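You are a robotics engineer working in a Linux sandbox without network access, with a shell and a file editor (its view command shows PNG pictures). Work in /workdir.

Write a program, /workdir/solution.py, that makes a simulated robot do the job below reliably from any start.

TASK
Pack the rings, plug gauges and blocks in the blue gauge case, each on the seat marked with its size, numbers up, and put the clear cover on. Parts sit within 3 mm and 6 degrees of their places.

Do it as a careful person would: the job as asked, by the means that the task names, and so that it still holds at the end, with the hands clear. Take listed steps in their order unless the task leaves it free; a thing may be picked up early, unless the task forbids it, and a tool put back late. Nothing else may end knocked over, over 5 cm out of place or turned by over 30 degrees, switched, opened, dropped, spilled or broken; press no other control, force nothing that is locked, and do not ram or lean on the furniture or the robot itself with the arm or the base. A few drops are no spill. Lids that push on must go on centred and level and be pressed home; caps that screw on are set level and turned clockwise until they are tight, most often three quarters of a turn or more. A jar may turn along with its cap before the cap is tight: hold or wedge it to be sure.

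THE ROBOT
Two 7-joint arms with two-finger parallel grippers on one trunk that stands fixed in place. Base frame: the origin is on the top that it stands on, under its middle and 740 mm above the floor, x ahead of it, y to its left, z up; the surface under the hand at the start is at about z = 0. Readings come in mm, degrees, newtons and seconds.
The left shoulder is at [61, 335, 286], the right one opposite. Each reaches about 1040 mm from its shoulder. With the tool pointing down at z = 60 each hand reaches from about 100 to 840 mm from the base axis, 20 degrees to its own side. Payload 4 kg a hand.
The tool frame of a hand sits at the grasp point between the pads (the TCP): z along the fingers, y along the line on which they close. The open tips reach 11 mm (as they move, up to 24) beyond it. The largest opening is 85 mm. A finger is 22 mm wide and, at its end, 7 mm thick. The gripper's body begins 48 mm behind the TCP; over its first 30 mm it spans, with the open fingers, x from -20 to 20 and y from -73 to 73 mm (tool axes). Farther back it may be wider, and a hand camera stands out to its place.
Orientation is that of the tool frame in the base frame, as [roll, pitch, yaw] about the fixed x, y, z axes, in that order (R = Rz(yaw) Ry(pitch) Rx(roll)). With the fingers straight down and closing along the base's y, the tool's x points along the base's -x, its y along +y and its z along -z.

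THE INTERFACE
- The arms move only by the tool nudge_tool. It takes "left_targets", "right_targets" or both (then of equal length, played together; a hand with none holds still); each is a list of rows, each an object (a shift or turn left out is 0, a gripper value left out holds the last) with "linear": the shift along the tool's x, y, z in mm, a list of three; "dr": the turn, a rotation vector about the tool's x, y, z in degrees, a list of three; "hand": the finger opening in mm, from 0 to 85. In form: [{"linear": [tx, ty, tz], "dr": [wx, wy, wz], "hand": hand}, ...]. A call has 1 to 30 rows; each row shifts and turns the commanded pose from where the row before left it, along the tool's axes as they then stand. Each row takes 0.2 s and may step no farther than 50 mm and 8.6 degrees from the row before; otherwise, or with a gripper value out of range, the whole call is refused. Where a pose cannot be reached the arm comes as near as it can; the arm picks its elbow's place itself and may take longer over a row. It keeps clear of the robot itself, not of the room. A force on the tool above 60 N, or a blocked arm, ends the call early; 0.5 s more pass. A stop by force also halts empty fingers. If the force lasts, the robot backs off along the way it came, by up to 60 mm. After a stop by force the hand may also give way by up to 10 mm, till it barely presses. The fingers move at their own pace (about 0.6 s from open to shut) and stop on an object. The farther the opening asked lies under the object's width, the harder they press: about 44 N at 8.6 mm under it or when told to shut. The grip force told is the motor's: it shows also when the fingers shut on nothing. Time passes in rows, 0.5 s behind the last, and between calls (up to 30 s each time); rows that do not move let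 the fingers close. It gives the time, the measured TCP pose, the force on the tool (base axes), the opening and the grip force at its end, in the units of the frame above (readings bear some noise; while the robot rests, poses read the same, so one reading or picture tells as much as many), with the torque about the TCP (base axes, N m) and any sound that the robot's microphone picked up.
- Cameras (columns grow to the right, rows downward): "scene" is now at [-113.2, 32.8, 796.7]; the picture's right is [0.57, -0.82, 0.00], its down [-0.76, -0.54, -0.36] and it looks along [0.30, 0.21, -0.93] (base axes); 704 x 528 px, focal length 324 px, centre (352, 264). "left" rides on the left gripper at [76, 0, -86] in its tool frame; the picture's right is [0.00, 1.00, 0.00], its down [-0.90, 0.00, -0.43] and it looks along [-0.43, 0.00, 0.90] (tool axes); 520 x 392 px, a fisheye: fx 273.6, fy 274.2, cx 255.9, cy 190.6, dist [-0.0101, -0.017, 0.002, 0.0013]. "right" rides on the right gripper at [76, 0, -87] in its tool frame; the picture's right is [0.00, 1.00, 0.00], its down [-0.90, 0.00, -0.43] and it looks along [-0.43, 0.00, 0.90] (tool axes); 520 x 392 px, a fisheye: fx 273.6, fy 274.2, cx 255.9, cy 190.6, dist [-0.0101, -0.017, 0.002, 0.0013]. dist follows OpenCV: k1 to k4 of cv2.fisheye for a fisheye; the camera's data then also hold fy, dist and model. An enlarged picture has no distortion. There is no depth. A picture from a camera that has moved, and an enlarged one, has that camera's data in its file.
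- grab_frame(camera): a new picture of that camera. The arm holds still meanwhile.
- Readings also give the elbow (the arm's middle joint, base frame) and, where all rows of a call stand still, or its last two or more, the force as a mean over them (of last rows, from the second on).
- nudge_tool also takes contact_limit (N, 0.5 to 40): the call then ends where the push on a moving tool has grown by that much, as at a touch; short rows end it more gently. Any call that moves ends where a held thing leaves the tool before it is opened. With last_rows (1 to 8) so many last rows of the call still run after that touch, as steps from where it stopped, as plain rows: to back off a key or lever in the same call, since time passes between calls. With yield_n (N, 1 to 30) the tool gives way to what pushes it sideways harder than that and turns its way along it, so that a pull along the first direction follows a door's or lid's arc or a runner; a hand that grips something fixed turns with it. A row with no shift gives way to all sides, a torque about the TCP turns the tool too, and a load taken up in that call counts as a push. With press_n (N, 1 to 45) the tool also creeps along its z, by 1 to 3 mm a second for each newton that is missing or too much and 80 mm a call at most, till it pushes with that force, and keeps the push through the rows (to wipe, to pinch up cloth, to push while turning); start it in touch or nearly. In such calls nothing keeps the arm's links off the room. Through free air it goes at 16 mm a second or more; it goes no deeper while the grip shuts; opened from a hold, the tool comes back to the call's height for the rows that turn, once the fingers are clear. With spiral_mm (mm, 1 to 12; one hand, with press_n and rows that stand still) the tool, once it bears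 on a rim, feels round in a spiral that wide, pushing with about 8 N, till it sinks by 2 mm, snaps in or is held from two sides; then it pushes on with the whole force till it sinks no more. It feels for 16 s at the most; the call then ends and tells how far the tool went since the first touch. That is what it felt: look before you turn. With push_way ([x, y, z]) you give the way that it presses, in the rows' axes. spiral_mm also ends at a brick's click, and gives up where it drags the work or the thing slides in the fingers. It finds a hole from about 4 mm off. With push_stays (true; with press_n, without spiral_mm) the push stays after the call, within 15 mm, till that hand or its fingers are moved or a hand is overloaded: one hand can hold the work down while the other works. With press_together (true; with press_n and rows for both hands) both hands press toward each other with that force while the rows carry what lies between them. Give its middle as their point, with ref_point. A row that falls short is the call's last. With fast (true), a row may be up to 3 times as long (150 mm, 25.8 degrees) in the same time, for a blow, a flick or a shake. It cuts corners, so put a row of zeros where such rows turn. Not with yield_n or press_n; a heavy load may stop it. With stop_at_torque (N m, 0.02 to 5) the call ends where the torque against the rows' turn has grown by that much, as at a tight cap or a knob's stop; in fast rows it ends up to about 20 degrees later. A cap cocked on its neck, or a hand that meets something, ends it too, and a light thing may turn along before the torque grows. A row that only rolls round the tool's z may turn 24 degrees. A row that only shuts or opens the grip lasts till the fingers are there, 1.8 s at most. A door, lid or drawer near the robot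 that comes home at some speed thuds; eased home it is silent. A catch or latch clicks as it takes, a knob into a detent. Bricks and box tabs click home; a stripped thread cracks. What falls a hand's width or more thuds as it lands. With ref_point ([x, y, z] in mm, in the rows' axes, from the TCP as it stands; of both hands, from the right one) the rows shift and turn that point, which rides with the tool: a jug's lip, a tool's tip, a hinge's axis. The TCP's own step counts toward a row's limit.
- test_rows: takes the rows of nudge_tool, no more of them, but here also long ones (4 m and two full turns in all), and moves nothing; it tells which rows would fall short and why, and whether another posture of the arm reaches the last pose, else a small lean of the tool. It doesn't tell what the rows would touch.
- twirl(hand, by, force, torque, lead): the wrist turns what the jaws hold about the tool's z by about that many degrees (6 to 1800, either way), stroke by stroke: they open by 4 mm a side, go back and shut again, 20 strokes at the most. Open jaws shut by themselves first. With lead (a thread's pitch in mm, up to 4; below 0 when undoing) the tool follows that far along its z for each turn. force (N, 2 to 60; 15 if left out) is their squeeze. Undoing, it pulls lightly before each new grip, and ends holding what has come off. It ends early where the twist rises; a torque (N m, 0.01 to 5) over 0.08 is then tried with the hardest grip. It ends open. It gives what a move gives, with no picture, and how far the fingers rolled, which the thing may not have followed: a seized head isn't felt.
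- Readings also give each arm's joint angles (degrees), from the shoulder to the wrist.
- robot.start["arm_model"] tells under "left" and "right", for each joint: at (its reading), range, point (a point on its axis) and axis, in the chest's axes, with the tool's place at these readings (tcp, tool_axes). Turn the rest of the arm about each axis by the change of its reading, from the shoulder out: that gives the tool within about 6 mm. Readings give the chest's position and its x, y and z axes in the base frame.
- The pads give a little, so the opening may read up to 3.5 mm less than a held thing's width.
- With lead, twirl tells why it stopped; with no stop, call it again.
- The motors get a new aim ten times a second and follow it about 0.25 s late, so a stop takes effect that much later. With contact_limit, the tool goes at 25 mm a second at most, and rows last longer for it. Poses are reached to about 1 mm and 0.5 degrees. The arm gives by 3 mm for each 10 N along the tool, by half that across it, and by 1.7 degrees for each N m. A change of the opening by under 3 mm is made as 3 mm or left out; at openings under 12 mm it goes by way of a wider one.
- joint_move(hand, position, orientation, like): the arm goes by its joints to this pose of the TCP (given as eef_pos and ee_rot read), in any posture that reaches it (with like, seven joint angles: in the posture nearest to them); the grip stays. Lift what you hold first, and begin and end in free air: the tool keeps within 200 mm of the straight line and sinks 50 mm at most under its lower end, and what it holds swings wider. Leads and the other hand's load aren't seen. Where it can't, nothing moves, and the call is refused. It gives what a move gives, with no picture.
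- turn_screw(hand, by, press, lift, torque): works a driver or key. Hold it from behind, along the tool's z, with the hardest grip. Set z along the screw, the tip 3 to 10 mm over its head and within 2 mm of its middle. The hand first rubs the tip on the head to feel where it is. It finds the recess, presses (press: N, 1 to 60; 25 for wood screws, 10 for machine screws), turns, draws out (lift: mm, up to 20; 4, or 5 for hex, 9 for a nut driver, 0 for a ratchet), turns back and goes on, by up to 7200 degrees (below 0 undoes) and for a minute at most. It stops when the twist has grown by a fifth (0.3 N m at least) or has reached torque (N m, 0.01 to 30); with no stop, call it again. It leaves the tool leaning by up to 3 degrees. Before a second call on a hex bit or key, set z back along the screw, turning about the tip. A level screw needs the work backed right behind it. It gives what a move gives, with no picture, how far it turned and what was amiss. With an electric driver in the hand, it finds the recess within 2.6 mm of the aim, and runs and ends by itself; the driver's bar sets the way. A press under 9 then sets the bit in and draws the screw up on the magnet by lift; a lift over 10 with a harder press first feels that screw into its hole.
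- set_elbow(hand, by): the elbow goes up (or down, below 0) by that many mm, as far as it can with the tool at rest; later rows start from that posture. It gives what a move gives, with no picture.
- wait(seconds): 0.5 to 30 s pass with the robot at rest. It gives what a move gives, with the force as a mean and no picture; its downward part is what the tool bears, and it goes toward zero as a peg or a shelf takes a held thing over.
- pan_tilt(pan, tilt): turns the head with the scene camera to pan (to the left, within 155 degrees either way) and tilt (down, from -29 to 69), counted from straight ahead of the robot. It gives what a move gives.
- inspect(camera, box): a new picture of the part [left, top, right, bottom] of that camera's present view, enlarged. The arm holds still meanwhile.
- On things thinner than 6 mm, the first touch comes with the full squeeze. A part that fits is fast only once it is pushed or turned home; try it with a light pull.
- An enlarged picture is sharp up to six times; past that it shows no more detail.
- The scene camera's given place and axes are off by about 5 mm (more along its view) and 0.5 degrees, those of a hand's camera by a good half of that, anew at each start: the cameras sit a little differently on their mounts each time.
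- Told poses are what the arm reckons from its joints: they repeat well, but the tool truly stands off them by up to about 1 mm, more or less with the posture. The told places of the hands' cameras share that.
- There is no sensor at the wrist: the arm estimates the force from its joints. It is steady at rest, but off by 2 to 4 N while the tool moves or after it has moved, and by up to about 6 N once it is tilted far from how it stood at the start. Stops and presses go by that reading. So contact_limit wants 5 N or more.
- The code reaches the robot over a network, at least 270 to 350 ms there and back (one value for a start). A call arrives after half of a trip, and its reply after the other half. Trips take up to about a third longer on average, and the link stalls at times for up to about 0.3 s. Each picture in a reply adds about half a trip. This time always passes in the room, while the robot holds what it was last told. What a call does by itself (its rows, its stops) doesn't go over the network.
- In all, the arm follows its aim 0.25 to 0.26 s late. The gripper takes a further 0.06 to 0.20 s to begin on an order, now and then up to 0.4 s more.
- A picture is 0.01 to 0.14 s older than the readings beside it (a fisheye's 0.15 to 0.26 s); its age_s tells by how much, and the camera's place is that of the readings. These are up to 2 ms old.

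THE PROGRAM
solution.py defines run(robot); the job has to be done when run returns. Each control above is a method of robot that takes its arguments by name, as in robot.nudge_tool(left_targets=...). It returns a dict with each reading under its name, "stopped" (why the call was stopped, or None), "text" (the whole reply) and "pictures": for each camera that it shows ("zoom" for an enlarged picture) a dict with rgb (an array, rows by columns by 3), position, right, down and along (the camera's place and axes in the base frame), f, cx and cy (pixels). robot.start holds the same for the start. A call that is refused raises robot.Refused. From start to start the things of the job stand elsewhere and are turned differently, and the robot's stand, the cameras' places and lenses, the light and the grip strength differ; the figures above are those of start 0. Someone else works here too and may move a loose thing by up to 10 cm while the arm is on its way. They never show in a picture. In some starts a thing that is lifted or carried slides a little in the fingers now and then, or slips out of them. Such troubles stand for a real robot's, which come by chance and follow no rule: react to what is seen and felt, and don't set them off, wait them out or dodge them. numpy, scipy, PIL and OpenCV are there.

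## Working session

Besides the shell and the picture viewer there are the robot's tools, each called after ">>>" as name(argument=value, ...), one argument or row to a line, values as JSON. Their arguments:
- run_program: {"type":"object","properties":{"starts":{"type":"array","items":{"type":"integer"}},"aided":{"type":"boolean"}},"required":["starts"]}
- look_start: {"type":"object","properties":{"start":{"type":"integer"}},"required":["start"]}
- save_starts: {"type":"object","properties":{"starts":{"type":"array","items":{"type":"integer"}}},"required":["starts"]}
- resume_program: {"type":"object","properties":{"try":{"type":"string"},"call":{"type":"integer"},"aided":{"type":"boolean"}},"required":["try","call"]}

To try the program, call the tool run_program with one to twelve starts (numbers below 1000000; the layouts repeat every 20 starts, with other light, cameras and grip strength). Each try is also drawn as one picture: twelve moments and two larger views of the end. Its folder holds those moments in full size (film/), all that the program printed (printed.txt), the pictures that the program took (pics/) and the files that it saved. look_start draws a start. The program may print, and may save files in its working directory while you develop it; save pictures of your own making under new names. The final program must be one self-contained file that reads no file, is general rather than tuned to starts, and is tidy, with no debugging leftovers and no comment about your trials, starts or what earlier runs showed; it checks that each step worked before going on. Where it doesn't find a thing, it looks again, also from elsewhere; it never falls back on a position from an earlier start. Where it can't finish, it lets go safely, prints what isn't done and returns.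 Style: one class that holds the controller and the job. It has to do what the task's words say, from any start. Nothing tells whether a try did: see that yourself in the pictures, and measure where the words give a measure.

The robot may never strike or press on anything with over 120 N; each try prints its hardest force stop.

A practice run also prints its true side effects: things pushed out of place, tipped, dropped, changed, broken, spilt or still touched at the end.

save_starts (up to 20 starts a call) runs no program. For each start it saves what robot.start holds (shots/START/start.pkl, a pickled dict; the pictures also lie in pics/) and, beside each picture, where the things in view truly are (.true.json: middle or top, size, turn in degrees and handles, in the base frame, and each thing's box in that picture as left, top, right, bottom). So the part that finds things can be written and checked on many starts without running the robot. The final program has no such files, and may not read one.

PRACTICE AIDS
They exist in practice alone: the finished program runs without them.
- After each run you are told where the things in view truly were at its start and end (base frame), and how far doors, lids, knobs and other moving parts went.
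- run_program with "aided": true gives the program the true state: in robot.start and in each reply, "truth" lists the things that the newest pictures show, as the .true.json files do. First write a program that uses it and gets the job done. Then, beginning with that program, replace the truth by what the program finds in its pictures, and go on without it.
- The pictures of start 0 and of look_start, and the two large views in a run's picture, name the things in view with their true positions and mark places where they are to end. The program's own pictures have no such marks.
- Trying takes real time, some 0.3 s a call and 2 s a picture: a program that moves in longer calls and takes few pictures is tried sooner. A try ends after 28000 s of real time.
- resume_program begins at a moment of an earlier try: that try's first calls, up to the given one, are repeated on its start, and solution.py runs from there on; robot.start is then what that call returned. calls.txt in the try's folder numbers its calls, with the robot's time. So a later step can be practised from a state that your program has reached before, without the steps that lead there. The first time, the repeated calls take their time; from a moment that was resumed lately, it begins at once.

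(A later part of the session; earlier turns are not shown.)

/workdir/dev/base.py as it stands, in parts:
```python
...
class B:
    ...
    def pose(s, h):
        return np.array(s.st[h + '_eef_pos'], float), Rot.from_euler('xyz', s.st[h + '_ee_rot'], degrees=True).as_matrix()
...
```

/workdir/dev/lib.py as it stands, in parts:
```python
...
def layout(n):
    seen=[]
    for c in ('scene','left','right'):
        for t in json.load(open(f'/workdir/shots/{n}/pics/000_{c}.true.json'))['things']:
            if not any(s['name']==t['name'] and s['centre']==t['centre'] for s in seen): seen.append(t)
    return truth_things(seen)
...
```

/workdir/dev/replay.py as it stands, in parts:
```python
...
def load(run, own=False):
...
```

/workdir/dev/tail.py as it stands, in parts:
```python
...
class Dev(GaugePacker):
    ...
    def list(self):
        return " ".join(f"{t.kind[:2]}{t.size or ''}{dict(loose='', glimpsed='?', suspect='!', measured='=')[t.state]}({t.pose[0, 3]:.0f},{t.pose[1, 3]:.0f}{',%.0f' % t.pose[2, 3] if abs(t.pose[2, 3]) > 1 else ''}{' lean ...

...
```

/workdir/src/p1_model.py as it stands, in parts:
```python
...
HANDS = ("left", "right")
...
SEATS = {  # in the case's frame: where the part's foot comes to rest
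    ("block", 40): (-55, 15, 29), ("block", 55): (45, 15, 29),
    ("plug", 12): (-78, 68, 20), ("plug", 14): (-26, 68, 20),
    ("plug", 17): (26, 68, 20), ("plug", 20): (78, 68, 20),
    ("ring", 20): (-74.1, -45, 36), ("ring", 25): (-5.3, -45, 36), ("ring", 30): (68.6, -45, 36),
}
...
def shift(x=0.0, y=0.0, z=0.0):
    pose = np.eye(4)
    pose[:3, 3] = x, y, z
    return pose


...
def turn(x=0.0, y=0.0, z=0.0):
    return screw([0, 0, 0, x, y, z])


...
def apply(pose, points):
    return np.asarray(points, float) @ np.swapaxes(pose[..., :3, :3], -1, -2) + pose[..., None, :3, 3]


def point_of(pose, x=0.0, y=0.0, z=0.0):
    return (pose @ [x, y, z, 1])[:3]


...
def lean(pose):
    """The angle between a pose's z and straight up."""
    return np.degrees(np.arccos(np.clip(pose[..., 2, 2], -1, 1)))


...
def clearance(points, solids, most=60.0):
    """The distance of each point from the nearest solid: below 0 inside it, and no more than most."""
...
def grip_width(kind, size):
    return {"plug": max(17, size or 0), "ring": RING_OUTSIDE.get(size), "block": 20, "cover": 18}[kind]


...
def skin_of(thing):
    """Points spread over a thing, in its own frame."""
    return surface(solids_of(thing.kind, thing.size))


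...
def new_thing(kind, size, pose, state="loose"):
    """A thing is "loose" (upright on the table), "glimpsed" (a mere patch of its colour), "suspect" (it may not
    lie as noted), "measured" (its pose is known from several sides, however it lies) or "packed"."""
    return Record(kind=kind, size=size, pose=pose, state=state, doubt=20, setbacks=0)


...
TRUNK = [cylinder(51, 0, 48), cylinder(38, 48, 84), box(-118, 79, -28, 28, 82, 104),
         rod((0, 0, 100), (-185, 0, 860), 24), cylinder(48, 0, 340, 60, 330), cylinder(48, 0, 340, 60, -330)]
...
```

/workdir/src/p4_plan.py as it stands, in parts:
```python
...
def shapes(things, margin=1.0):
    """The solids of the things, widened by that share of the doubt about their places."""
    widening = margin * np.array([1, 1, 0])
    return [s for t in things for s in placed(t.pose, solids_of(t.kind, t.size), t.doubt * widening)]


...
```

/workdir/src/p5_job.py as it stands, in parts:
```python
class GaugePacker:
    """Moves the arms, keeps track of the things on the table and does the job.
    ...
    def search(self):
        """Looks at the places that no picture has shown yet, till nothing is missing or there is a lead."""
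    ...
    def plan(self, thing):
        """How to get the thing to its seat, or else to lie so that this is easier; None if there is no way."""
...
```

```bash
cd /workdir && grep -E "DROP|PINNED|NO PLAN|SETBACK" runs/025_start132/dev.txt | cut -c1-200 | head -30; python3 - <<'E'
import pickle,glob,re
import numpy as np
# where dropped parts ended, over all logged runs
rows=[]
for f in sorted(glob.glob('runs/0[12]*/dev.txt')):
    L=open(f).read().split('\n')
    for i,l in enumerate(L):
        m=re.search(r'DROP (\w+) (\w+) \[(.*)\]',l)
        if m and m.group(1)=='plug':
            p=np.array([float(x) for x in m.group(3).split()])
            for l2 in L[i+1:i+200]:
                if 'DROP' in l2: break
                m2=re.search(r'PINNED plug \w+ (\w+) s\S+ n\d+ \[(.*?)\].*tilt (\S+)',l2)
                if m2:
                    q=np.array([float(x) for x in m2.group(2).split()])
                    rows.append((f,p,q,m2.group(3))); break
d=[np.linalg.norm((p-q)[:2]) for f,p,q,t in rows]
print(len(d),np.round(np.percentile(d,[10,25,50,75,90,95,100])))
for (f,p,q,t),dd in zip(rows,d):
    print(f[5:18],p,q,t,round(dd))
E
```

```text
[32 50s] SETBACK the block has moved
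[52 76s] DROP block 40 [222. 200. 145.]
[52 76s] SETBACK the block slipped out of the fingers
[69 103s]   PINNED block 40 measured s0.90 n270 [234. 161.  36.] TRUE-EST [-0.7, 0.0, 0.2] tilt 0 (est 0.0) dyaw 0.2
[109 153s] DROP block 55 [220. 296. 142.]
[109 153s] SETBACK the block slipped out of the fingers
[126 178s]   PINNED block 55 measured s0.99 n270 [245. 272.  36.] TRUE-EST [-1.3, 0.4, -0.4] tilt 0 (est 0.0) dyaw 0.5
[191 270s] DROP plug 17 [172. 278. 156.]
[191 270s] SETBACK the plug slipped out of the fingers
[213 294s]   PINNED plug None measured s0.82 n270 [ 44. 258.   9.] TRUE-EST [-0.5, 0.1, 0.5] tilt 90 (est 90.0)
[213 294s]   NO PLAN plug 1.5
[216 302s]   NO PLAN plug 1.5
[219 313s]   NO PLAN plug 1.5
[219 313s] SETBACK no arm can take the plug where it is
[233 344s]   PINNED plug None measured s0.81 n270 [ 44. 259.   8.] TRUE-EST [-0.8, 0.0, 0.5] tilt 90 (est 90.0)
[233 344s]   NO PLAN plug 1.5
[249 371s] DROP plug 12 [ 15. 241. 134.]
[249 371s] SETBACK the plug slipped out of the fingers
[253 374s]   NO PLAN plug 1.5
[256 381s]   NO PLAN plug 1.5
[260 394s]   NO PLAN plug 1.5
[260 394s] SETBACK no arm can take the plug where it is
[277 434s]   PINNED plug None measured s0.76 n270 [ 44. 259.   9.] TRUE-EST [-0.9, -0.1, 0.5] tilt 90 (est 90.0)
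[277 434s]   NO PLAN plug 1.5
[280 444s]   NO PLAN plug 1.5
[284 457s]   NO PLAN plug 1.5
[284 457s] SETBACK no arm can take the plug where it is
[298 484s]   PINNED plug None measured s0.75 n270 [ 44. 259.   9.] TRUE-EST [-0.7, 0.1, 0.5] tilt 90 (est 90.0)
[298 484s]   NO PLAN plug 1.5
[301 495s]   NO PLAN plug 1.5
32 [ 30.  45.  61.  79. 103. 146. 177.]
017_start12/d [170. 277. 160.] [139. 279.  36.] 90 31
017_start26/d [219. 123. 156.] [249.  34.   8.] 90 94
017_start26/d [217. 175. 156.] [258. 154.  44.] 90 46
017_start26/d [217. 227. 155.] [308. 206.  44.] 90 93
017_start29/d [268. 226. 155.] [284. 201.  35.] 0 30
019_start12/d [316.   5. 139.] [461. -76.   9.] 90 166
019_start12/d [171. 274. 158.] [169. 257.  36.] 0 17
019_start26/d [218. 122. 156.] [235.  58.   8.] 90 66
019_start26/d [474.  37. 137.] [523.   1.   9.] 90 61
019_start26/d [218. 222. 160.] [275. 192.  37.] 0 64
019_start29/d [268. 227. 154.] [290. 193.  36.] 0 40
019_start34/d [ 318. -172.  143.] [ 494. -151.    9.] 90 177
019_start34/d [ 388. -133.  146.] [407. -77.   9.] 90 59
019_start37/d [ 372. -202.  154.] [ 334. -135.   49.] 0 77
019_start37/d [ 383. -120.  156.] [427. -84.   9.] 90 57
019_start38/d [346. 173. 137.] [346. 114.  10.] 90 59
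019_start38/d [266. 273. 158.] [312. 232.  36.] 0 62
025_start120/ [112. -36. 138.] [ 72. -70.   9.] 90 52
025_start125/ [104. -60. 136.] [  80. -114.    8.] 90 59
025_start125/ [351. -31. 140.] [ 381. -119.    9.] 90 93
025_start125/ [439.  65. 141.] [336.  77.  10.] 90 104
025_start132/ [172. 278. 156.] [ 44. 258.   9.] 90 130
025_start132/ [ 15. 241. 134.] [ 44. 259.   9.] 90 34
025_start133/ [ 382. -226.  159.] [ 419. -153.    9.] 90 82
025_start133/ [262. 136. 131.] [299.  88.   9.] 90 61
025_start133/ [ 394. -146.  151.] [426. -76.   9.] 90 77
025_start134/ [ 440. -231.  144.] [ 462. -201.   10.] 90 37
025_start172/ [320.  49. 135.] [295.  59.  10.] 90 27
025_start181/ [169. 173. 155.] [197. 108.  44.] 90 71
025_start192/ [165. 287. 148.] [149. 264.  36.] 0 28
025_start192/ [ 264. -110.  134.] [ 249. -156.    9.] 90 48
025_start212/ [172. 239. 307.] [ 99. 213.   9.] 90 77
```

```bash
cd /workdir && ls dev shots | tr '\n' ' '; echo; cat dev/replay.py; ls runs/025_start132/pics | tr '\n' ' ' | cut -c1-2500; nproc
```

```text
dev: base.py build.sh cal.pkl calib0.py calib1.py calib2.py calls.py cam.py casemed.npy col.py collect.py dg.sh dh.sh ed.py ends.py exp_drop.py fits.py lib.py lint.py mont.py pic.py replay.py samples.py side.py side2.py slides.py t_112.py t_112b.py t_112c.py t_112d.py t_aim.py t_big.py t_chain.py t_chain2.py t_cov.py t_cov2.py t_cov3.py t_exec.py t_glim.py t_held.py t_hold.py t_ik.py t_ins.py t_lab.py t_lab2.py t_lab3.py t_lead.py t_odd.py t_plan.py t_rescue.py t_scene.py t_sight.py tail.py v_glim.py  shots: 0 1 10 11 12 13 14 15 16 17 18 19 2 3 4 5 6 7 8 9 
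"""replay(run, upto) -> job object driven by a logged run; fits are recorded in FITS as (call, views, result)"""
import glob,pickle,os,sys
SRC=''.join(open(f).read() for f in sorted(glob.glob('/workdir/src/p[1-5]_*.py')))
class End(BaseException): pass
def load(run, own=False):
    d=f'/workdir/runs/{run}'
    G={}
    exec(compile(open(d+'/solution.py').read() if own else SRC+open('/workdir/dev/tail.py').read(),'sol','exec'),G)
    import cv2
    log=pickle.load(open(d+'/log.pkl','rb'))
    files=sorted((f for f in glob.glob(d+'/pics/*.png') if not os.path.basename(f).startswith('000')),key=lambda f:int(os.path.basename(f).split('_')[0]))
    k=0
    for i,(n,a,r) in enumerate(log):
        if isinstance(r,str): continue
        for c,p in r['pictures'].items():
            if i==0: p['file']=f'{d}/pics/000_{c}.png'
            else: p['file']=files[k]; k+=1
    class R:
        class Refused(Exception): pass
        def __init__(s): s.i=0; s.start=s.full(log[0][2]); s.upto=len(log)-1
        def full(s,r):
            r=dict(r); r['pictures']={c:{**p,'rgb':cv2.imread(p['file'])[...,::-1]} for c,p in r['pictures'].items()}; return r
        def __getattr__(s,name):
            def f(**a):
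                s.i+=1
                if s.i>s.upto: raise End('end')
                if log[s.i][0]!=name: raise End(f'diverged at {s.i}: {name} vs {log[s.i][0]}')
                if isinstance(log[s.i][2],str): raise s.Refused(log[s.i][2])
                return s.full(log[s.i][2])
            return f
    return G,R(),log
def replay(run,upto=None,own=False,since=0):
    os.chdir('/tmp'); G,r,log=load(run,own)
    if upto: r.upto=upto
    fits=[]; fit0=G['fit']
    def fit(views,thing,*a,**k):
        out=fit0(views,thing,*a,**k)
        if r.i>=since: fits.append((r.i,views,thing,out,a,sys._getframe(1).f_code.co_name+'<'+sys._getframe(2).f_code.co_name))
        return out
    G['fit']=fit
    job=G['KLASS'](r)
    try: job.run()
    except (End,ValueError) as e: print(e)
    G['fit']=fit0
    return G,job,fits,log
def show(G,view,res,zoom=3,size=130,k=0):
    import numpy as np,cv2
    m=res.marks[k]; px=G['project'](view,G['apply'](res.pose,m[:,:3])); e=G['misses'](view,m,res.pose)
    allpx=G['silhouette'](view,res); c=(allpx.max(0)+allpx.min(0))/2
    if res.kind in('case','cover'): zoom,size,c=1,520,np.array([260,196])
    M=np.array([[zoom,0,zoom*(size/2-c[0])],[0,zoom,zoom*(size/2-c[1])]],float)
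    img=cv2.warpAffine(np.clip(view.rgb,0,255).astype(np.uint8),M,(int(zoom*size),)*2,flags=cv2.INTER_CUBIC)
    for p,mm,ee in zip(px,m,e):
        a=M@np.r_[p,1]; b=M@np.r_[p-ee*mm[3:5],1]
        cv2.circle(img,tuple(np.int32(a)),1,(255,0,255) if mm[6] else (0,0,255),-1)
        if mm[6] and abs(ee)>0.8: cv2.line(img,tuple(np.int32(a)),tuple(np.int32(b)),(255,255,0),1)
    cv2.putText(img,f'{res.kind}{res.size} s{res.score:.2f} n{res.seen}',(4,14),0,0.5,(255,255,0),1)
    return img
def sheet(imgs,path='/workdir/pics/a.png',cols=4,size=390):
    import numpy as np,cv2
    imgs=[cv2.resize(i,(size,size*i.shape[0]//i.shape[1]),interpolation=cv2.INTER_AREA) for i in imgs]
    h=max(i.shape[0] for i in imgs)
    out=np.zeros((h*-(-len(imgs)//cols),size*min(cols,len(imgs)),3),np.uint8)
    for k,i in enumerate(imgs): out[k//cols*h:k//cols*h+i.shape[0],k%cols*size:k%cols*size+size]=i
    cv2.imwrite(path,out[...,::-1])
000_left.json 000_left.png 000_right.json 000_right.png 000_scene.json 000_scene.png 008_scene.json 008_scene.png 009_zoom.json 009_zoom.png 010_zoom.json 010_zoom.png 011_zoom.json 011_zoom.png 012_left.json 012_left.png 019_right.json 019_right.png 020_zoom.json 020_zoom.png 024_right.json 024_right.png 028_right.json 028_right.png 034_right.json 034_right.png 035_zoom.json 035_zoom.png 039_right.json 039_right.png 044_right.json 044_right.png 050_right.json 050_right.png 051_zoom.json 051_zoom.png 056_right.json 056_right.png 068_right.json 068_right.png 072_right.json 072_right.png 076_right.json 076_right.png 081_right.json 081_right.png 085_zoom.json 085_zoom.png 090_right.json 090_right.png 095_right.json 095_right.png 103_right.json 103_right.png 107_right.json 107_right.png 113_right.json 113_right.png 118_right.json 118_right.png 119_zoom.json 119_zoom.png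 124_right.json 124_right.png 136_right.json 136_right.png 139_right.json 139_right.png 143_right.json 143_right.png 148_right.json 148_right.png 151_zoom.json 151_zoom.png 156_right.json 156_right.png 161_right.json 161_right.png 169_right.json 169_right.png 173_right.json 173_right.png 178_right.json 178_right.png 184_right.json 184_right.png 185_zoom.json 185_zoom.png 189_right.json 189_right.png 197_right.json 197_right.png 200_right.json 200_right.png 206_right.json 206_right.png 211_right.json 211_right.png 212_zoom.json 212_zoom.png 217_right.json 217_right.png 228_right.json 228_right.png 231_right.json 231_right.png 244_right.json 244_right.png 247_right.json 247_right.png 251_right.json 251_right.png 254_right.json 254_right.png 259_right.json 259_right.png 262_right.json 262_right.png 267_right.json 267_right.png 270_right.json 270_right.png 276_right.json 276_right.png 277_zoom.json 277_zoom.png 281_right.json 281_right.png 291_right.json 291_right.png 295_right.json 295_right.png 299_right.json 299_right.png 304_right.json 304_right.png 310_right.json 310_right.png 315_right.json 315_right.png 318_right.json 318_right.png 321_right.json 321_right.png 326_right.json 326_right.png 330_right.json 330_right.png 333_right.json 333_right.png 338_right.json 338_right.png 341_right.json 341_right.png 344_right.json 344_right.png 349_right.json 349_right.png 353_right.json 353_right.png 362_right.json 362_right.png 363_zoom.json 363_zoom.png 368_right.json 368_right.png 375_right.json 375_right.png 378_right.json 378_right.png 383_right.json 383_right.png 394_right.json 394_right.png 395_zoo
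2
```

```bash
cd /workdir && cat src/p3_find.py
```

```text
# ---------------------------------------------------------------- finding things in a picture

def filled(view, pixels):
    """A mask of the convex hull of the pixels."""
    mask = np.zeros(view.rgb.shape[:2], np.uint8)
    return cv2.fillConvexPoly(mask, cv2.convexHull(np.int32(np.clip(pixels, -3000, 3000).round())), 1) > 0


def patches(mask, least):
    """The pixels of each connected patch of the mask that has more than so many."""
    mask = cv2.morphologyEx(np.uint8(mask), cv2.MORPH_OPEN, np.ones((2, 2)))
    _, labels, stats, _ = cv2.connectedComponentsWithStats(mask)
    return [np.argwhere(labels == k)[:, ::-1] for k in np.flatnonzero(stats[:, cv2.CC_STAT_AREA] > least) if k]


def backdrop(view):
    return colour_mask(view, "table") | colour_mask(view, "case")


def open_ground(view):
    """A mask of the pixels that show the green table, or things on it, with no part of the robot in the way."""
    rows, columns = view.rgb.shape[:2]
    pixels = np.stack(np.meshgrid(np.arange(1.5, columns, 4), np.arange(1.5, rows, 4)), -1)
    points = on_level(view, pixels.reshape(-1, 2), 30)
    free = in_work_area(points) & in_frame(view, pixels.reshape(-1, 2), 0)
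    free[free] = ~hidden(view.pose[:3, 3], points[free], placed(np.eye(4), view.fingers, 2) + view.screens)
    free = cv2.resize(np.uint8(free.reshape(pixels.shape[:2])), (columns, rows), interpolation=cv2.INTER_NEAREST) > 0
    table = patches(backdrop(view) & free, 0.01 * free.size)
    return free & filled(view, np.vstack(table)) if table else free & False


def silhouette(view, thing):
    return project(view, apply(thing.pose, outline_of(thing)))


def guesses(view, kind, pixels):
    """Things that, standing on the table, might show as this patch."""
    rise = {"plug": 44, "ring": 10, "block": 19, "stand": 21, "cover": 92, "case": 34}[kind]
    points = on_level(view, pixels[::1 + len(pixels) // 1500], rise)[:, :2]
    middle, (length, width), angle = cv2.minAreaRect(np.float32(points))
    if width > length:
        length, width, angle = width, length, angle + 90
    pose = shift(*middle) @ turn(z=angle)
    if kind == "plug":
        tops = on_level(view, pixels, HEIGHT["plug"])[:, :2]
        outward = unit(tops.mean(0) - view.pose[:2, 3])
        brim = tops.mean(0) + outward * ((tops - tops.mean(0)) @ outward).max()
        found = [(size, shift(*brim - outward * grip_width(kind, size) / 2)) for size in (None, 20)]
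    elif kind == "ring":
        found = [(size, shift(*middle)) for size, outside in RING_OUTSIDE.items() if outside > width - 12]
    elif kind == "block":
        found = [(size, pose) for size in (40, 55)]
    elif kind == "case":
        found = [(None, pose @ turn(z=quarter)) for quarter in (0, 90)]
    else:
        spare = {"stand": 210, "cover": 70}[kind] - length
        found = [(None, pose @ shift(x=x)) for x in ((-spare / 2, spare / 2) if spare > 12 else (0,))]
    return [new_thing(kind, size, pose) for size, pose in found]


def settle(view, thing, reach):
    """The thing slid and turned on what it rests on, till it matches the view."""
    spins = thing.kind not in ("plug", "ring") or lean(thing.pose) > 45
    depth = LOCKED if thing.kind in PARTS else view.accuracy * norm(view.pose[:3, 3] - thing.pose[:3, 3])
    seen = fit([view], thing, [reach, reach, depth, LOCKED, LOCKED, 8 if spins else LOCKED], reach)
    seen.pose[2, 3] = thing.pose[2, 3]
    return seen


def has_area_of(kind, view, pixels):
    least, most = PATCH_AREA[kind]
    return least < len(pixels) * pixel_size(view, on_level(view, pixels.mean(0), 30)[0]) ** 2 < most


def explain(view, ground, kinds, pixels, platforms):
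    """The thing of one of these kinds, standing clear of the platforms, that best accounts for the patch, or None."""
    shape, best, best_merit = filled(view, pixels) & ground, None, 0.35
    for kind in kinds:
        for guess in guesses(view, kind, pixels) if has_area_of(kind, view, pixels) else []:
            thing = settle(view, guess, 9 if kind in PARTS else 16)
            drawn = filled(view, silhouette(view, thing)) & ground
            merit = thing.score * min(1, (drawn & shape).sum() / (drawn | shape).sum() + 0.25)
            is_clear = kind not in PARTS or clearance(apply(thing.pose, [[0, 0, 8]]), platforms + TRUNK)[0] > 0
            if merit > best_merit and is_clear:
                best, best_merit = thing, merit
    return best if best and best.score > LEAST_SCORE[best.kind] and best.seen >= LEAST_MARKS[best.kind] else None


def without(mask, view, things):
    """The mask less what these things cover: of the case only its posts, and of the cover its handle."""
    for thing in things:
        solids = solids_of(thing.kind, thing.size)
        pieces = {"case": [[post] for post in solids[2:]], "cover": [solids[1:]]}.get(thing.kind, [solids])
        for pixels in (project(view, apply(thing.pose, surface(piece))) for piece in pieces):
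            if in_frame(view, pixels, -5).any():
                mask = mask & (cv2.dilate(np.uint8(filled(view, pixels)), np.ones((7, 7))) == 0)
    return mask


def sightings(view, families, platforms, known):
    """The things that the view shows standing on the table, but for the known ones."""
    ground, found = open_ground(view), []
    for kinds in families:
        mask = without(colour_mask(view, kinds[0]) & ground, view, [t for t in known if t.kind in kinds])
        for pixels in sorted(patches(mask, 12), key=len, reverse=True):
            thing = mask[pixels[:, 1], pixels[:, 0]].mean() > 0.5 and explain(view, ground, kinds, pixels, platforms)
            if thing:
                found.append(thing)
                mask = without(mask, view, [thing]) & (thing.kind != "case")
    return found


def glimpses(view, kind, things):
    """The patches that may be a thing of that kind, and that none of the things accounts for."""
    lookalikes = {"plug": ("plug",), "block": (*PARTS, "stand", "case")}.get(kind, ("ring", "cover"))
    mask = without(colour_mask(view, kind) & open_ground(view), view, [t for t in things if t.kind in lookalikes])
    return [pixels for pixels in patches(mask, 12) if has_area_of(kind, view, pixels)]


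def stands_out(view, pixels):
    """Whether the patch is as stout as a part, and mostly has the table or the case round it."""
    size = pixel_size(view, on_level(view, pixels.mean(0), 30)[0])
    width, length = np.sort(cv2.minAreaRect(np.float32(pixels))[1]) + 1
    reach = cv2.distanceTransform(np.uint8(~filled(view, pixels)), cv2.DIST_L2, 3)
    border = (reach > 3) & (reach < 7)
    stout = width * size > 10 and length * size < 105 and len(pixels) > 0.42 * width * length
    return size < 2 and stout and backdrop(view)[border].mean() > 0.45


def off_ray(view, pixel):
    """The matrix that gives, from a point's place relative to the eye, its offset from the ray through that pixel."""
    ray = unit(on_level(view, pixel, 0)[0] - view.pose[:3, 3])
    return np.eye(3) - np.outer(ray, ray)


def triangulate(views, kind, things, near):
    """The point near this one at which the views glimpse a thing of that kind."""
    def offset(view, across, point):
        return norm(across @ (point - view.pose[:3, 3]))

    rays = [[off_ray(view, pixels.mean(0)) for pixels in glimpses(view, kind, things)] for view in views]
    best, least = near, np.inf
    for first, across in [(view, across) for view, some in zip(views, rays) for across in some]:
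        eye = first.pose[:3, 3]
        ray = near - eye - across @ (near - eye)
        for z in range(8, 150, 8):
            point = eye + ray * (z - eye[2]) / ray[2]
            gaps = [min([offset(view, other, point) for other in some] + [14]) for view, some in zip(views, rays)]
            cost = sum(gaps) + 0.15 * norm(point[:2] - near[:2]) + 0.02 * abs(z - near[2])
            if cost < least and norm(point[:2] - near[:2]) < 60:
                best, least = point, cost
    return best


def unlikeliness(thing, supports):
    """A cost for a pose in which the thing would float, or sink into what it rests on."""
    return 0.015 * np.clip(abs(clearance(apply(thing.pose, skin_of(thing)), supports).min()) - 2.5, 0, 10)


def however_it_lies(views, kind, sizes, middles, supports):
    """The thing of that kind, about one of these middles, that best matches the views; None if they show none."""
    pitches = {"plug": (0, 45, 90), "ring": (0, 25, 55, 85), "block": (0, 90), "cover": (0,)}[kind]
    free, fits = [6, 6, 6, 15, 15, 15], []
    for middle, size, pitch in product(middles, sizes, pitches if len(middles) == 1 else [0]):
        for yaw in range(0, 180, 30) if kind in ("block", "cover") else range(0, 360 if pitch else 1, 45):
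            guess = new_thing(kind, size, turn(z=yaw) @ turn(y=pitch), "measured")
            guess.pose[:3, 3] = middle - middle_of(guess)
            fits.append(fit(views, guess, free, 11))
    fits = [fit(views, thing, free, 4) for thing in sorted(fits, key=lambda t: -t.score * (t.seen >= 90))[:8]]
    if kind == "plug":
        fits = [changed(thing, pose=pose) for thing in fits for pose in turnovers(thing) if lean(pose) < 115]
    best = max(fits, key=lambda t: t.score - unlikeliness(t, supports) + 0.2 * steeliness(views, t))
    return squared_up(views, best) if best.seen >= 90 else None


def steeliness(views, thing):
    """How much steel the views show where a toppled plug has its pin, less how much they show beyond its head."""
    if thing.kind != "plug" or lean(thing.pose) < 60:
        return 0.0
    points = apply(thing.pose, np.outer(np.r_[5:20, 70:85], [0, 0, 1]))
    steel = np.mean([sample(np.float32(colour_mask(view, "block")), project(view, points)) * in_sight(view, points)
                     for view in views], 0)
    return steel[:15].mean() - steel[15:].mean()


def squared_up(views, thing):
    """The thing with one of its axes plumb if it matches about as well so, and if it is round, with its y level."""
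    def turned_to(rotation):
        pose = np.eye(4)
        pose[:3, :3] = rotation
        pose[:3, 3] = middle_of(thing) - middle_of(changed(thing, pose=pose))
        return fit(views, changed(thing, pose=pose), [2, 2, 2, LOCKED, LOCKED, 2], 3)

    axes = thing.pose[:3, :3]
    if thing.kind in ("plug", "ring"):
        axes = (turn(z=np.degrees(np.arctan2(axes[1, 2], axes[0, 2]))) @ turn(y=lean(thing.pose)))[:3, :3]
    up = max([*axes.T, *-axes.T], key=lambda axis: axis[2])
    slant = np.degrees(np.arccos(min(up[2], 1)))
    free, plumb = turned_to(axes), turned_to(Rotation.align_vectors([[0, 0, 1]], [up])[0].as_matrix() @ axes)
    bonus = 0.12 if slant < 4 or (thing.kind == "plug" and lean(thing.pose) > 45) else 0.03
    return plumb if slant < 14 and plumb.score + bonus > free.score else free


def is_gone(view, thing, others):
    """Whether the view shows the thing's place, and nothing of its colour there but the others."""
    corners = apply(thing.pose, outline_of(thing))
    size = pixel_size(view, corners.mean(0))
    if size > 2 or in_sight(view, corners, grow=3).mean() < 0.9:
        return False
    shape = filled(view, project(view, corners))
    around = cv2.distanceTransform(np.uint8(~shape), cv2.DIST_L2, 3) <= thing.doubt / size
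    return without(colour_mask(view, thing.kind) & around, view, others).sum() < 0.15 * shape.sum()


def right_way_round(view, case):
    """The case, or the case turned by half a turn: whichever has bright posts where its posts belong."""
    posts = [(x, y, POST_TOP) for (kind, _), (x, y, _) in SEATS.items() if kind == "ring"]
    poses = [case.pose, case.pose @ turn(z=180)]
    brightness = [sample(tone(view, "print"), project(view, apply(pose, posts))).sum() for pose in poses]
    return changed(case, pose=poses[np.argmax(brightness)])


def camera_mount(views, cases):
    """How a hand's camera truly sits, and the case's pose, from the case as fitted to several views."""
    start = shift(*np.mean([case.pose[:2, 3] for case in cases], 0)) @ turn(z=heading(cases[0].pose))
    marks = [case.marks[0][case.marks[0][:, 6] > 1] for case in cases]
    spread = np.r_[5, 5, 8, 0.5, 0.5, 0.5, 20, 20, 5, np.full(3 * len(views), 0.35)]

    def solution(values):
        return screw(values[:6]), shift(*values[6:8]) @ start @ turn(z=values[8])

    def errors(values):
        mount, pose = solution(values)
        offsets = values[9:].reshape(-1, 3)
        return np.concatenate([misses(changed(view, pose=shift(*offset) @ view.told @ mount), m, pose) / 0.25
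                               for view, offset, m in zip(views, offsets, marks)] + [values / spread])

    return solution(least_squares(errors, np.zeros(len(spread)), loss="soft_l1", f_scale=2).x)
```

```bash
cd /workdir && cat dev/t_rescue.py | head -60; cat dev/base.py | head -30
```

```text
import sys; from samples import *; from lib import *
class Fake:
    Refused=ValueError
    def __init__(s,n): s.start=pickle.load(open(f'/workdir/shots/{n}/start.pkl','rb'))
    def test_rows(s,**k): return {'text':'every row is in reach'}
rng=np.random.default_rng(0)
for s in samples(sys.argv[1]):
    if not s['views'] or s['kind'] not in sys.argv[2].split(','): continue
    kind=s['kind']
    things=[t for t in s['things'] if not hasattr(t,'junk')]
    for t in things: t.state='packed' if t.packed else 'loose'; t.doubt=min(t.doubt,2)
    g=GaugePacker(Fake(0)); g.things=things; g.mounts={h:np.eye(4) for h in HANDS}
    f=f"/tmp/odd_{s['id']}.pkl"
    try: t=pickle.load(open(f,'rb'))
    except OSError:
        for v in s['views']: v.rgb=v.rgb.astype(np.float32)
        true=np.array(s['true']['centre']); near=np.r_[true[:2]+rng.normal(0,8,2),25 if kind!='cover' else 100]
        m=triangulate(s['views'][::2],kind,things,near)
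        views=[g.view_for(Record(kind=kind),v) for v in s['views'][::2]]
        t=however_it_lies(views,kind,{'plug':(None,20),'ring':(20,25,30),'block':(40,55),'cover':(None,)}[kind],[m],[TABLE]+shapes(things,0))
        if abs(bottom_of(t))<3: t.pose[2,3]-=bottom_of(t)
        if kind in('ring','block'): t.pose=min(turnovers(t),key=lambda p:abs(lean(p)-s['true']['tilt']))
        t.doubt=1.5; pickle.dump(t,open(f,'wb'))
    g.things.append(t); out=[]; t0=time.time(); head=f"{s['id']} {kind}{s['size']} s{t.score:.2f} lean {lean(t.pose):.0f}/{s['true']['tilt']} z{bottom_of(t):.0f}"
    for _ in range(4):
        p=g.plan(t)
        if p is None: out.append('NONE'); break
        out.append(f"{p.hand[0]} {180-lean(p.pose@p.grip.pose):.0f}>{180-lean(p.goal@p.grip.pose):.0f} w{p.grip.width}+{p.opening-p.grip.width} g{p.grip.cost:.1f} c{p.cost:.1f} ->{'seat' if p.direct else round(lean(p.goal))}")
        t.pose=p.goal; t.state='loose' if lean(p.goal)<1 else 'measured'
        if p.direct or lean(p.goal)<1: break
    print(head,'|',' | '.join(out),f'{time.time()-t0:.0f}s',flush=True)
import numpy as np, cv2, pickle
from scipy.spatial.transform import Rotation as Rot

def down(yaw, tilt=0):
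    """tool pointing down; yaw 0: camera nearer the robot looking outward (+x)"""
    return (Rot.from_euler('z', yaw, degrees=True) * Rot.from_euler('xyz', [180, 0, 180], degrees=True) * Rot.from_euler('y', tilt, degrees=True)).as_matrix()

class B:
    def __init__(s, robot):
        s.r = robot; s.st = robot.start; s.log = []
    def call(s, name, **kw):
        r = getattr(s.r, name)(**kw)
        if 'left_eef_pos' in r: s.st = r
        return r
    def pose(s, h):
        return np.array(s.st[h + '_eef_pos'], float), Rot.from_euler('xyz', s.st[h + '_ee_rot'], degrees=True).as_matrix()
    def rows(s, h, p, R, hand=None, step=45., turn=8.):
        p0, R0 = s.pose(h)
        p = np.array(p, float)
        rv = Rot.from_matrix(R0.T @ R).as_rotvec()
        n = int(max(1, np.ceil(np.linalg.norm(p - p0) / step), np.ceil(np.degrees(np.linalg.norm(rv)) / turn)))
        out = []; Rc = R0
        for i in range(n):
            row = dict(linear=(Rc.T @ (p - p0) / n).tolist(), dr=np.degrees(rv / n).tolist())
            if hand is not None: row['hand'] = hand
            out.append(row); Rc = Rc @ Rot.from_rotvec(rv / n).as_matrix()
        return out
    def move(s, h, p, R, hand=None, step=45., **kw):
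        rows = s.rows(h, p, R, hand, step)
        for i in range(0, len(rows), 30):
```

```bash
cd /workdir && cat dev/lib.py | head -30; python3 -c "
import json;print(json.dumps(json.load(open('/workdir/shots/3/pics/000_scene.true.json')))[:900])" 2>/dev/null || find shots/3 -type f
```

```text
import glob,json,pickle,time,sys
src=''.join(open(f).read() for f in sorted(glob.glob('/workdir/src/p[1-5]_*.py')))
exec(compile(src,'lib','exec'))
KIND={'setting ring':'ring','plug gauge':'plug','length block':'block','dust cover':'cover','gauge case':'case','plug gauge stand':'stand'}
def truth_things(lst):
    out=[]
    for t in lst:
        k=KIND.get(t['name'])
        if not k: continue
        size={'ring':lambda:{45:20,50:25,56:30}.get(round(t['size'][0])),'block':lambda:round(max(t['size'])),'plug':lambda:20 if t['size'][0]>19 else None}.get(k,lambda:None)()
        out.append(Record(kind=k,size=size,pose=shift(t['centre'][0],t['centre'][1],t['foot_top_z'][0])@turn(z=t['yaw']),state='loose',doubt=2,setbacks=0))
    return out
def layout(n):
    seen=[]
    for c in ('scene','left','right'):
        for t in json.load(open(f'/workdir/shots/{n}/pics/000_{c}.true.json'))['things']:
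            if not any(s['name']==t['name'] and s['centre']==t['centre'] for s in seen): seen.append(t)
    return truth_things(seen)
def tool_of(r,h):
    p=shift(*r[h+'_eef_pos']); p[:3,:3]=Rotation.from_euler('xyz',r[h+'_ee_rot'],degrees=True).as_matrix(); return p
def pic(f): return list(pickle.load(open(f,'rb'))['pictures'].values())[0]
def draw(view,things,img=None):
    img=np.ascontiguousarray(np.clip(view.rgb,0,255).astype(np.uint8)) if img is None else img
    for t in things:
        px=project(view,apply(t.pose,outline_of(t)))
        cv2.polylines(img,[cv2.convexHull(np.int32(np.clip(px,-2000,2000)*16))],True,(255,0,255),1,cv2.LINE_AA,4)
        if t.kind=='cover': cv2.polylines(img,[np.int32(np.clip(project(view,apply(t.pose,np.vstack([a+np.linspace(0,1,12)[:,None]*(b-a) for a,b in zip(rectangle(112.9,92.9,4.5),np.roll(rectangle(112.9,92.9,4.5),-1,0))]))),-2000,2000)*16)],True,(255,0,255),1,cv2.LINE_AA,4)
        cv2.putText(img,f'{t.kind[0]}{t.size or ""} {getattr(t,"score",0):.2f}',tuple(int(v) for v in np.clip(px.max(0),0,900)),0,0.4,(255,255,0),1)
    return img
def compare(found,truth):
{"time_s": 0.0, "things": [{"name": "setting ring", "centre": [282.0, -200.0, 8.0], "size": [45.0, 45.0, 16.0], "yaw": -14.0, "tilt": 0, "foot_top_z": [0.0, 16.0], "box": [488, 342, 507, 359]}, {"name": "setting ring", "centre": [125.0, 3.0, 8.0], "size": [50.0, 50.0, 16.0], "yaw": -144.0, "tilt": 0, "foot_top_z": [0.0, 16.0], "box": [399, 347, 417, 366]}, {"name": "setting ring", "centre": [522.0, 55.0, 8.0], "size": [56.0, 56.0, 16.0], "yaw": -116.0, "tilt": 0, "foot_top_z": [0.0, 16.0], "box": [441, 242, 458, 258]}, {"name": "plug gauge", "centre": [487.0, 164.0, 31.0], "size": [17.0, 17.0, 62.0], "yaw": -162.0, "tilt": 0, "foot_top_z": [0.0, 62.0], "box": [414, 231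, 422, 245]}, {"name": "plug gauge", "centre": [186.0, 102.0, 31.0], "size": [17.0, 17.0, 62.0], "yaw": 112.0, "tilt": 0, "foot_top_z": [0.0, 62.0], "box": [386, 311, 394, 323]}, {"name": "plug gauge", "centre": [318.0, -28
```

```bash
cd /workdir && cat > dev/t_nook.py <<'E'
import sys; from lib import *
class Fake:
    Refused=ValueError
    def __init__(s,n): s.start=pickle.load(open(f'/workdir/shots/{n}/start.pkl','rb'))
    def test_rows(s,**k): return {'text':'every row is in reach'}
def cases(count,seed=0):
    rng=np.random.default_rng(seed); L=[layout(n) for n in range(20)]; out=[]
    while len(out)<count:
        n=rng.integers(20); things=L[n]
        case=[t for t in things if t.kind=='case']; plugs=[t for t in things if t.kind=='plug']
        if not case or not plugs: continue
        p=plugs[rng.integers(len(plugs))]; size=(12,14,17,20)[rng.integers(4)]
        seat=point_of(case[0].pose,*SEATS['plug',size]); s=rng.choice([0,rng.random(),1],p=[.35,.45,.2])
        at=p.pose[:3,3]*(1-s)+seat*s
        a=rng.random()*6.283; d=rng.lognormal(np.log(75),0.5)
        mid=at[:2]+d*np.array([np.cos(a),np.sin(a)])
        t=new_thing('plug',20 if size==20 else None,shift(*mid,10 if size==20 else 8.5)@turn(z=rng.random()*360)@turn(y=90)@shift(z=-31),'measured'); t.doubt=1.5
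        fixed=[x for x in things if x.kind in('case','stand','cover')]
        if clearance(apply(t.pose,skin_of(t)),shapes(fixed,0)+TRUNK[:2]).min()<0: continue
        out.append((n,t,fixed))
    return out
def trial(n,t,fixed,G={}):
    g=G.setdefault(n,GaugePacker(Fake(n))); g.things=fixed+[t]; g.mounts={h:np.eye(4) for h in HANDS}; g.barred=[]
    for x in fixed: x.doubt=1
    return g,g.plan(t)
if __name__=='__main__':
    C=cases(600); near=0; res=[]
    for k,(n,t,fixed) in enumerate(C):
        pts=apply(t.pose,skin_of(t))
        col=clearance(pts,TRUNK[4:],200).min(); tr=clearance(pts,TRUNK[:2],200).min(); fx=clearance(pts,shapes(fixed,0),200).min()
        if min(col,tr)>60 and fx>25 and point_of(t.pose,z=31)[0]>0: continue
        if k%2!=int(sys.argv[1]): continue
        t0=time.time(); g,p=trial(n,t,fixed)
        if p is None or '-v' in sys.argv:
            print(k,n,np.round(point_of(t.pose,z=31)[:2]),'head dir',round(np.degrees(np.arctan2(t.pose[1,2],t.pose[0,2]))),f'col {col:.0f} trunk {tr:.0f} fixed {fx:.0f}', 'NONE' if p is None else f'{p.hand} to {lean(p.goal):.0f} c{p.cost:.1f}',f'{time.time()-t0:.0f}s',flush=True)
        near+=1
    print('tested',near)
E
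cd dev && (OMP_NUM_THREADS=1 timeout 560 python3 t_nook.py 0 > /tmp/n0.txt 2>&1 & OMP_NUM_THREADS=1 timeout 560 python3 t_nook.py 1 > /tmp/n1.txt 2>&1; wait); cat /tmp/n0.txt /tmp/n1.txt
```

```text
4 3 [ 97. 303.] head dir -2 col -16 trunk 200 fixed 108 NONE 3s
72 2 [265.  45.] head dir -65 col 200 trunk 200 fixed 4 NONE 3s
164 12 [ 83. 288.] head dir 177 col -10 trunk 200 fixed 22 NONE 3s
240 12 [ 15. 310.] head dir 65 col -16 trunk 200 fixed 100 NONE 2s
424 14 [317. -91.] head dir 74 col 200 trunk 200 fixed 8 NONE 3s
456 1 [113. 308.] head dir 154 col -19 trunk 200 fixed 17 NONE 3s
tested 111
389 8 [139. 405.] head dir -49 col 50 trunk 200 fixed 12 NONE 3s
493 19 [ 340. -349.] head dir 38 col 200 trunk 200 fixed 4 NONE 3s
tested 91
```

```bash
cd /workdir && cat > dev/t_nook2.py <<'E'
import sys, lib, t_nook
from t_nook import *
plain=lib.pinches
def more(thing):
    grid = np.array(list(product(np.linspace(-1, 1, 9), [0], np.linspace(-1, 1, 9))))
    extra=[(shift(z=54),grip_width('plug',thing.size),0,7)]+([(shift(z=11),grip_width('plug',thing.size),0,10)] if sys.argv[1]=='b' else [])
    return plain(thing)+[(f,w,apply(f,grid*[x,0,z])) for f,w,x,z in extra]
lib.pinches=more
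C=cases(600)
L=[C[k] for k in (4,72,164,240,424,456,389,493)]
def lying(mid,d,size): 
    t=new_thing('plug',size,shift(*mid,10 if size==20 else 8.5)@turn(z=d)@turn(y=90)@shift(z=-31),'measured'); t.doubt=1.5; return t
fx=lambda n:[x for x in layout(n) if x.kind in('case','stand','cover')]
L+=[(3,lying((99,328),50,20),fx(3))]+[(12,lying((44+31*np.cos(np.radians(d)),258+31*np.sin(np.radians(d))),d,None),fx(12)) for d in (30,60,90,120)]
for n,t,fixed in L:
    t0=time.time(); g,p=trial(n,t,fixed)
    print(n,np.round(point_of(t.pose,z=31)[:2]),'NONE' if p is None else f'{p.hand} to {lean(p.goal):.0f} c{p.cost:.1f} tcp {np.round(p.grip.pose[:3,3])} tilt {180-lean(p.pose@p.grip.pose):.0f}',f'{time.time()-t0:.0f}s',flush=True)
E
cd dev && (OMP_NUM_THREADS=1 timeout 560 python3 t_nook2.py a > /tmp/n0.txt 2>&1 & OMP_NUM_THREADS=1 timeout 560 python3 t_nook2.py b > /tmp/n1.txt 2>&1; wait); cat /tmp/n0.txt; echo; cat /tmp/n1.txt; cd ..; python3 - <<'E'
from PIL import Image
W=Image.new('RGB',(520*3,392))
for i,n in enumerate(['244_right','247_right','251_right']): W.paste(Image.open(f'/workdir/runs/025_start132/pics/{n}.png').convert('RGB'),(520*i,0))
W.save('/tmp/m.png')
E
```

```text
3 [ 97. 303.] NONE 3s
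2 [265.  45.] NONE 3s
12 [ 83. 288.] NONE 3s
12 [ 15. 310.] NONE 3s
14 [317. -91.] NONE 3s
1 [113. 308.] NONE 3s
8 [139. 405.] right to 0 c11.1 tcp [21.  0. 61.] tilt 30 1s
19 [ 340. -349.] NONE 4s
3 [ 99. 328.] NONE 3s
12 [ 71. 274.] NONE 3s
12 [ 60. 285.] NONE 3s
12 [ 44. 289.] NONE 3s
12 [ 29. 285.] NONE 3s

3 [ 97. 303.] NONE 3s
2 [265.  45.] NONE 3s
12 [ 83. 288.] NONE 4s
12 [ 15. 310.] NONE 4s
14 [317. -91.] right to 0 c9.5 tcp [21.  0. 23.] tilt 30 2s
1 [113. 308.] NONE 4s
8 [139. 405.] right to 0 c11.1 tcp [21.  0. 61.] tilt 30 1s
19 [ 340. -349.] NONE 5s
3 [ 99. 328.] NONE 4s
12 [ 71. 274.] NONE 4s
12 [ 60. 285.] NONE 4s
12 [ 44. 289.] NONE 3s
12 [ 29. 285.] NONE 3s
```

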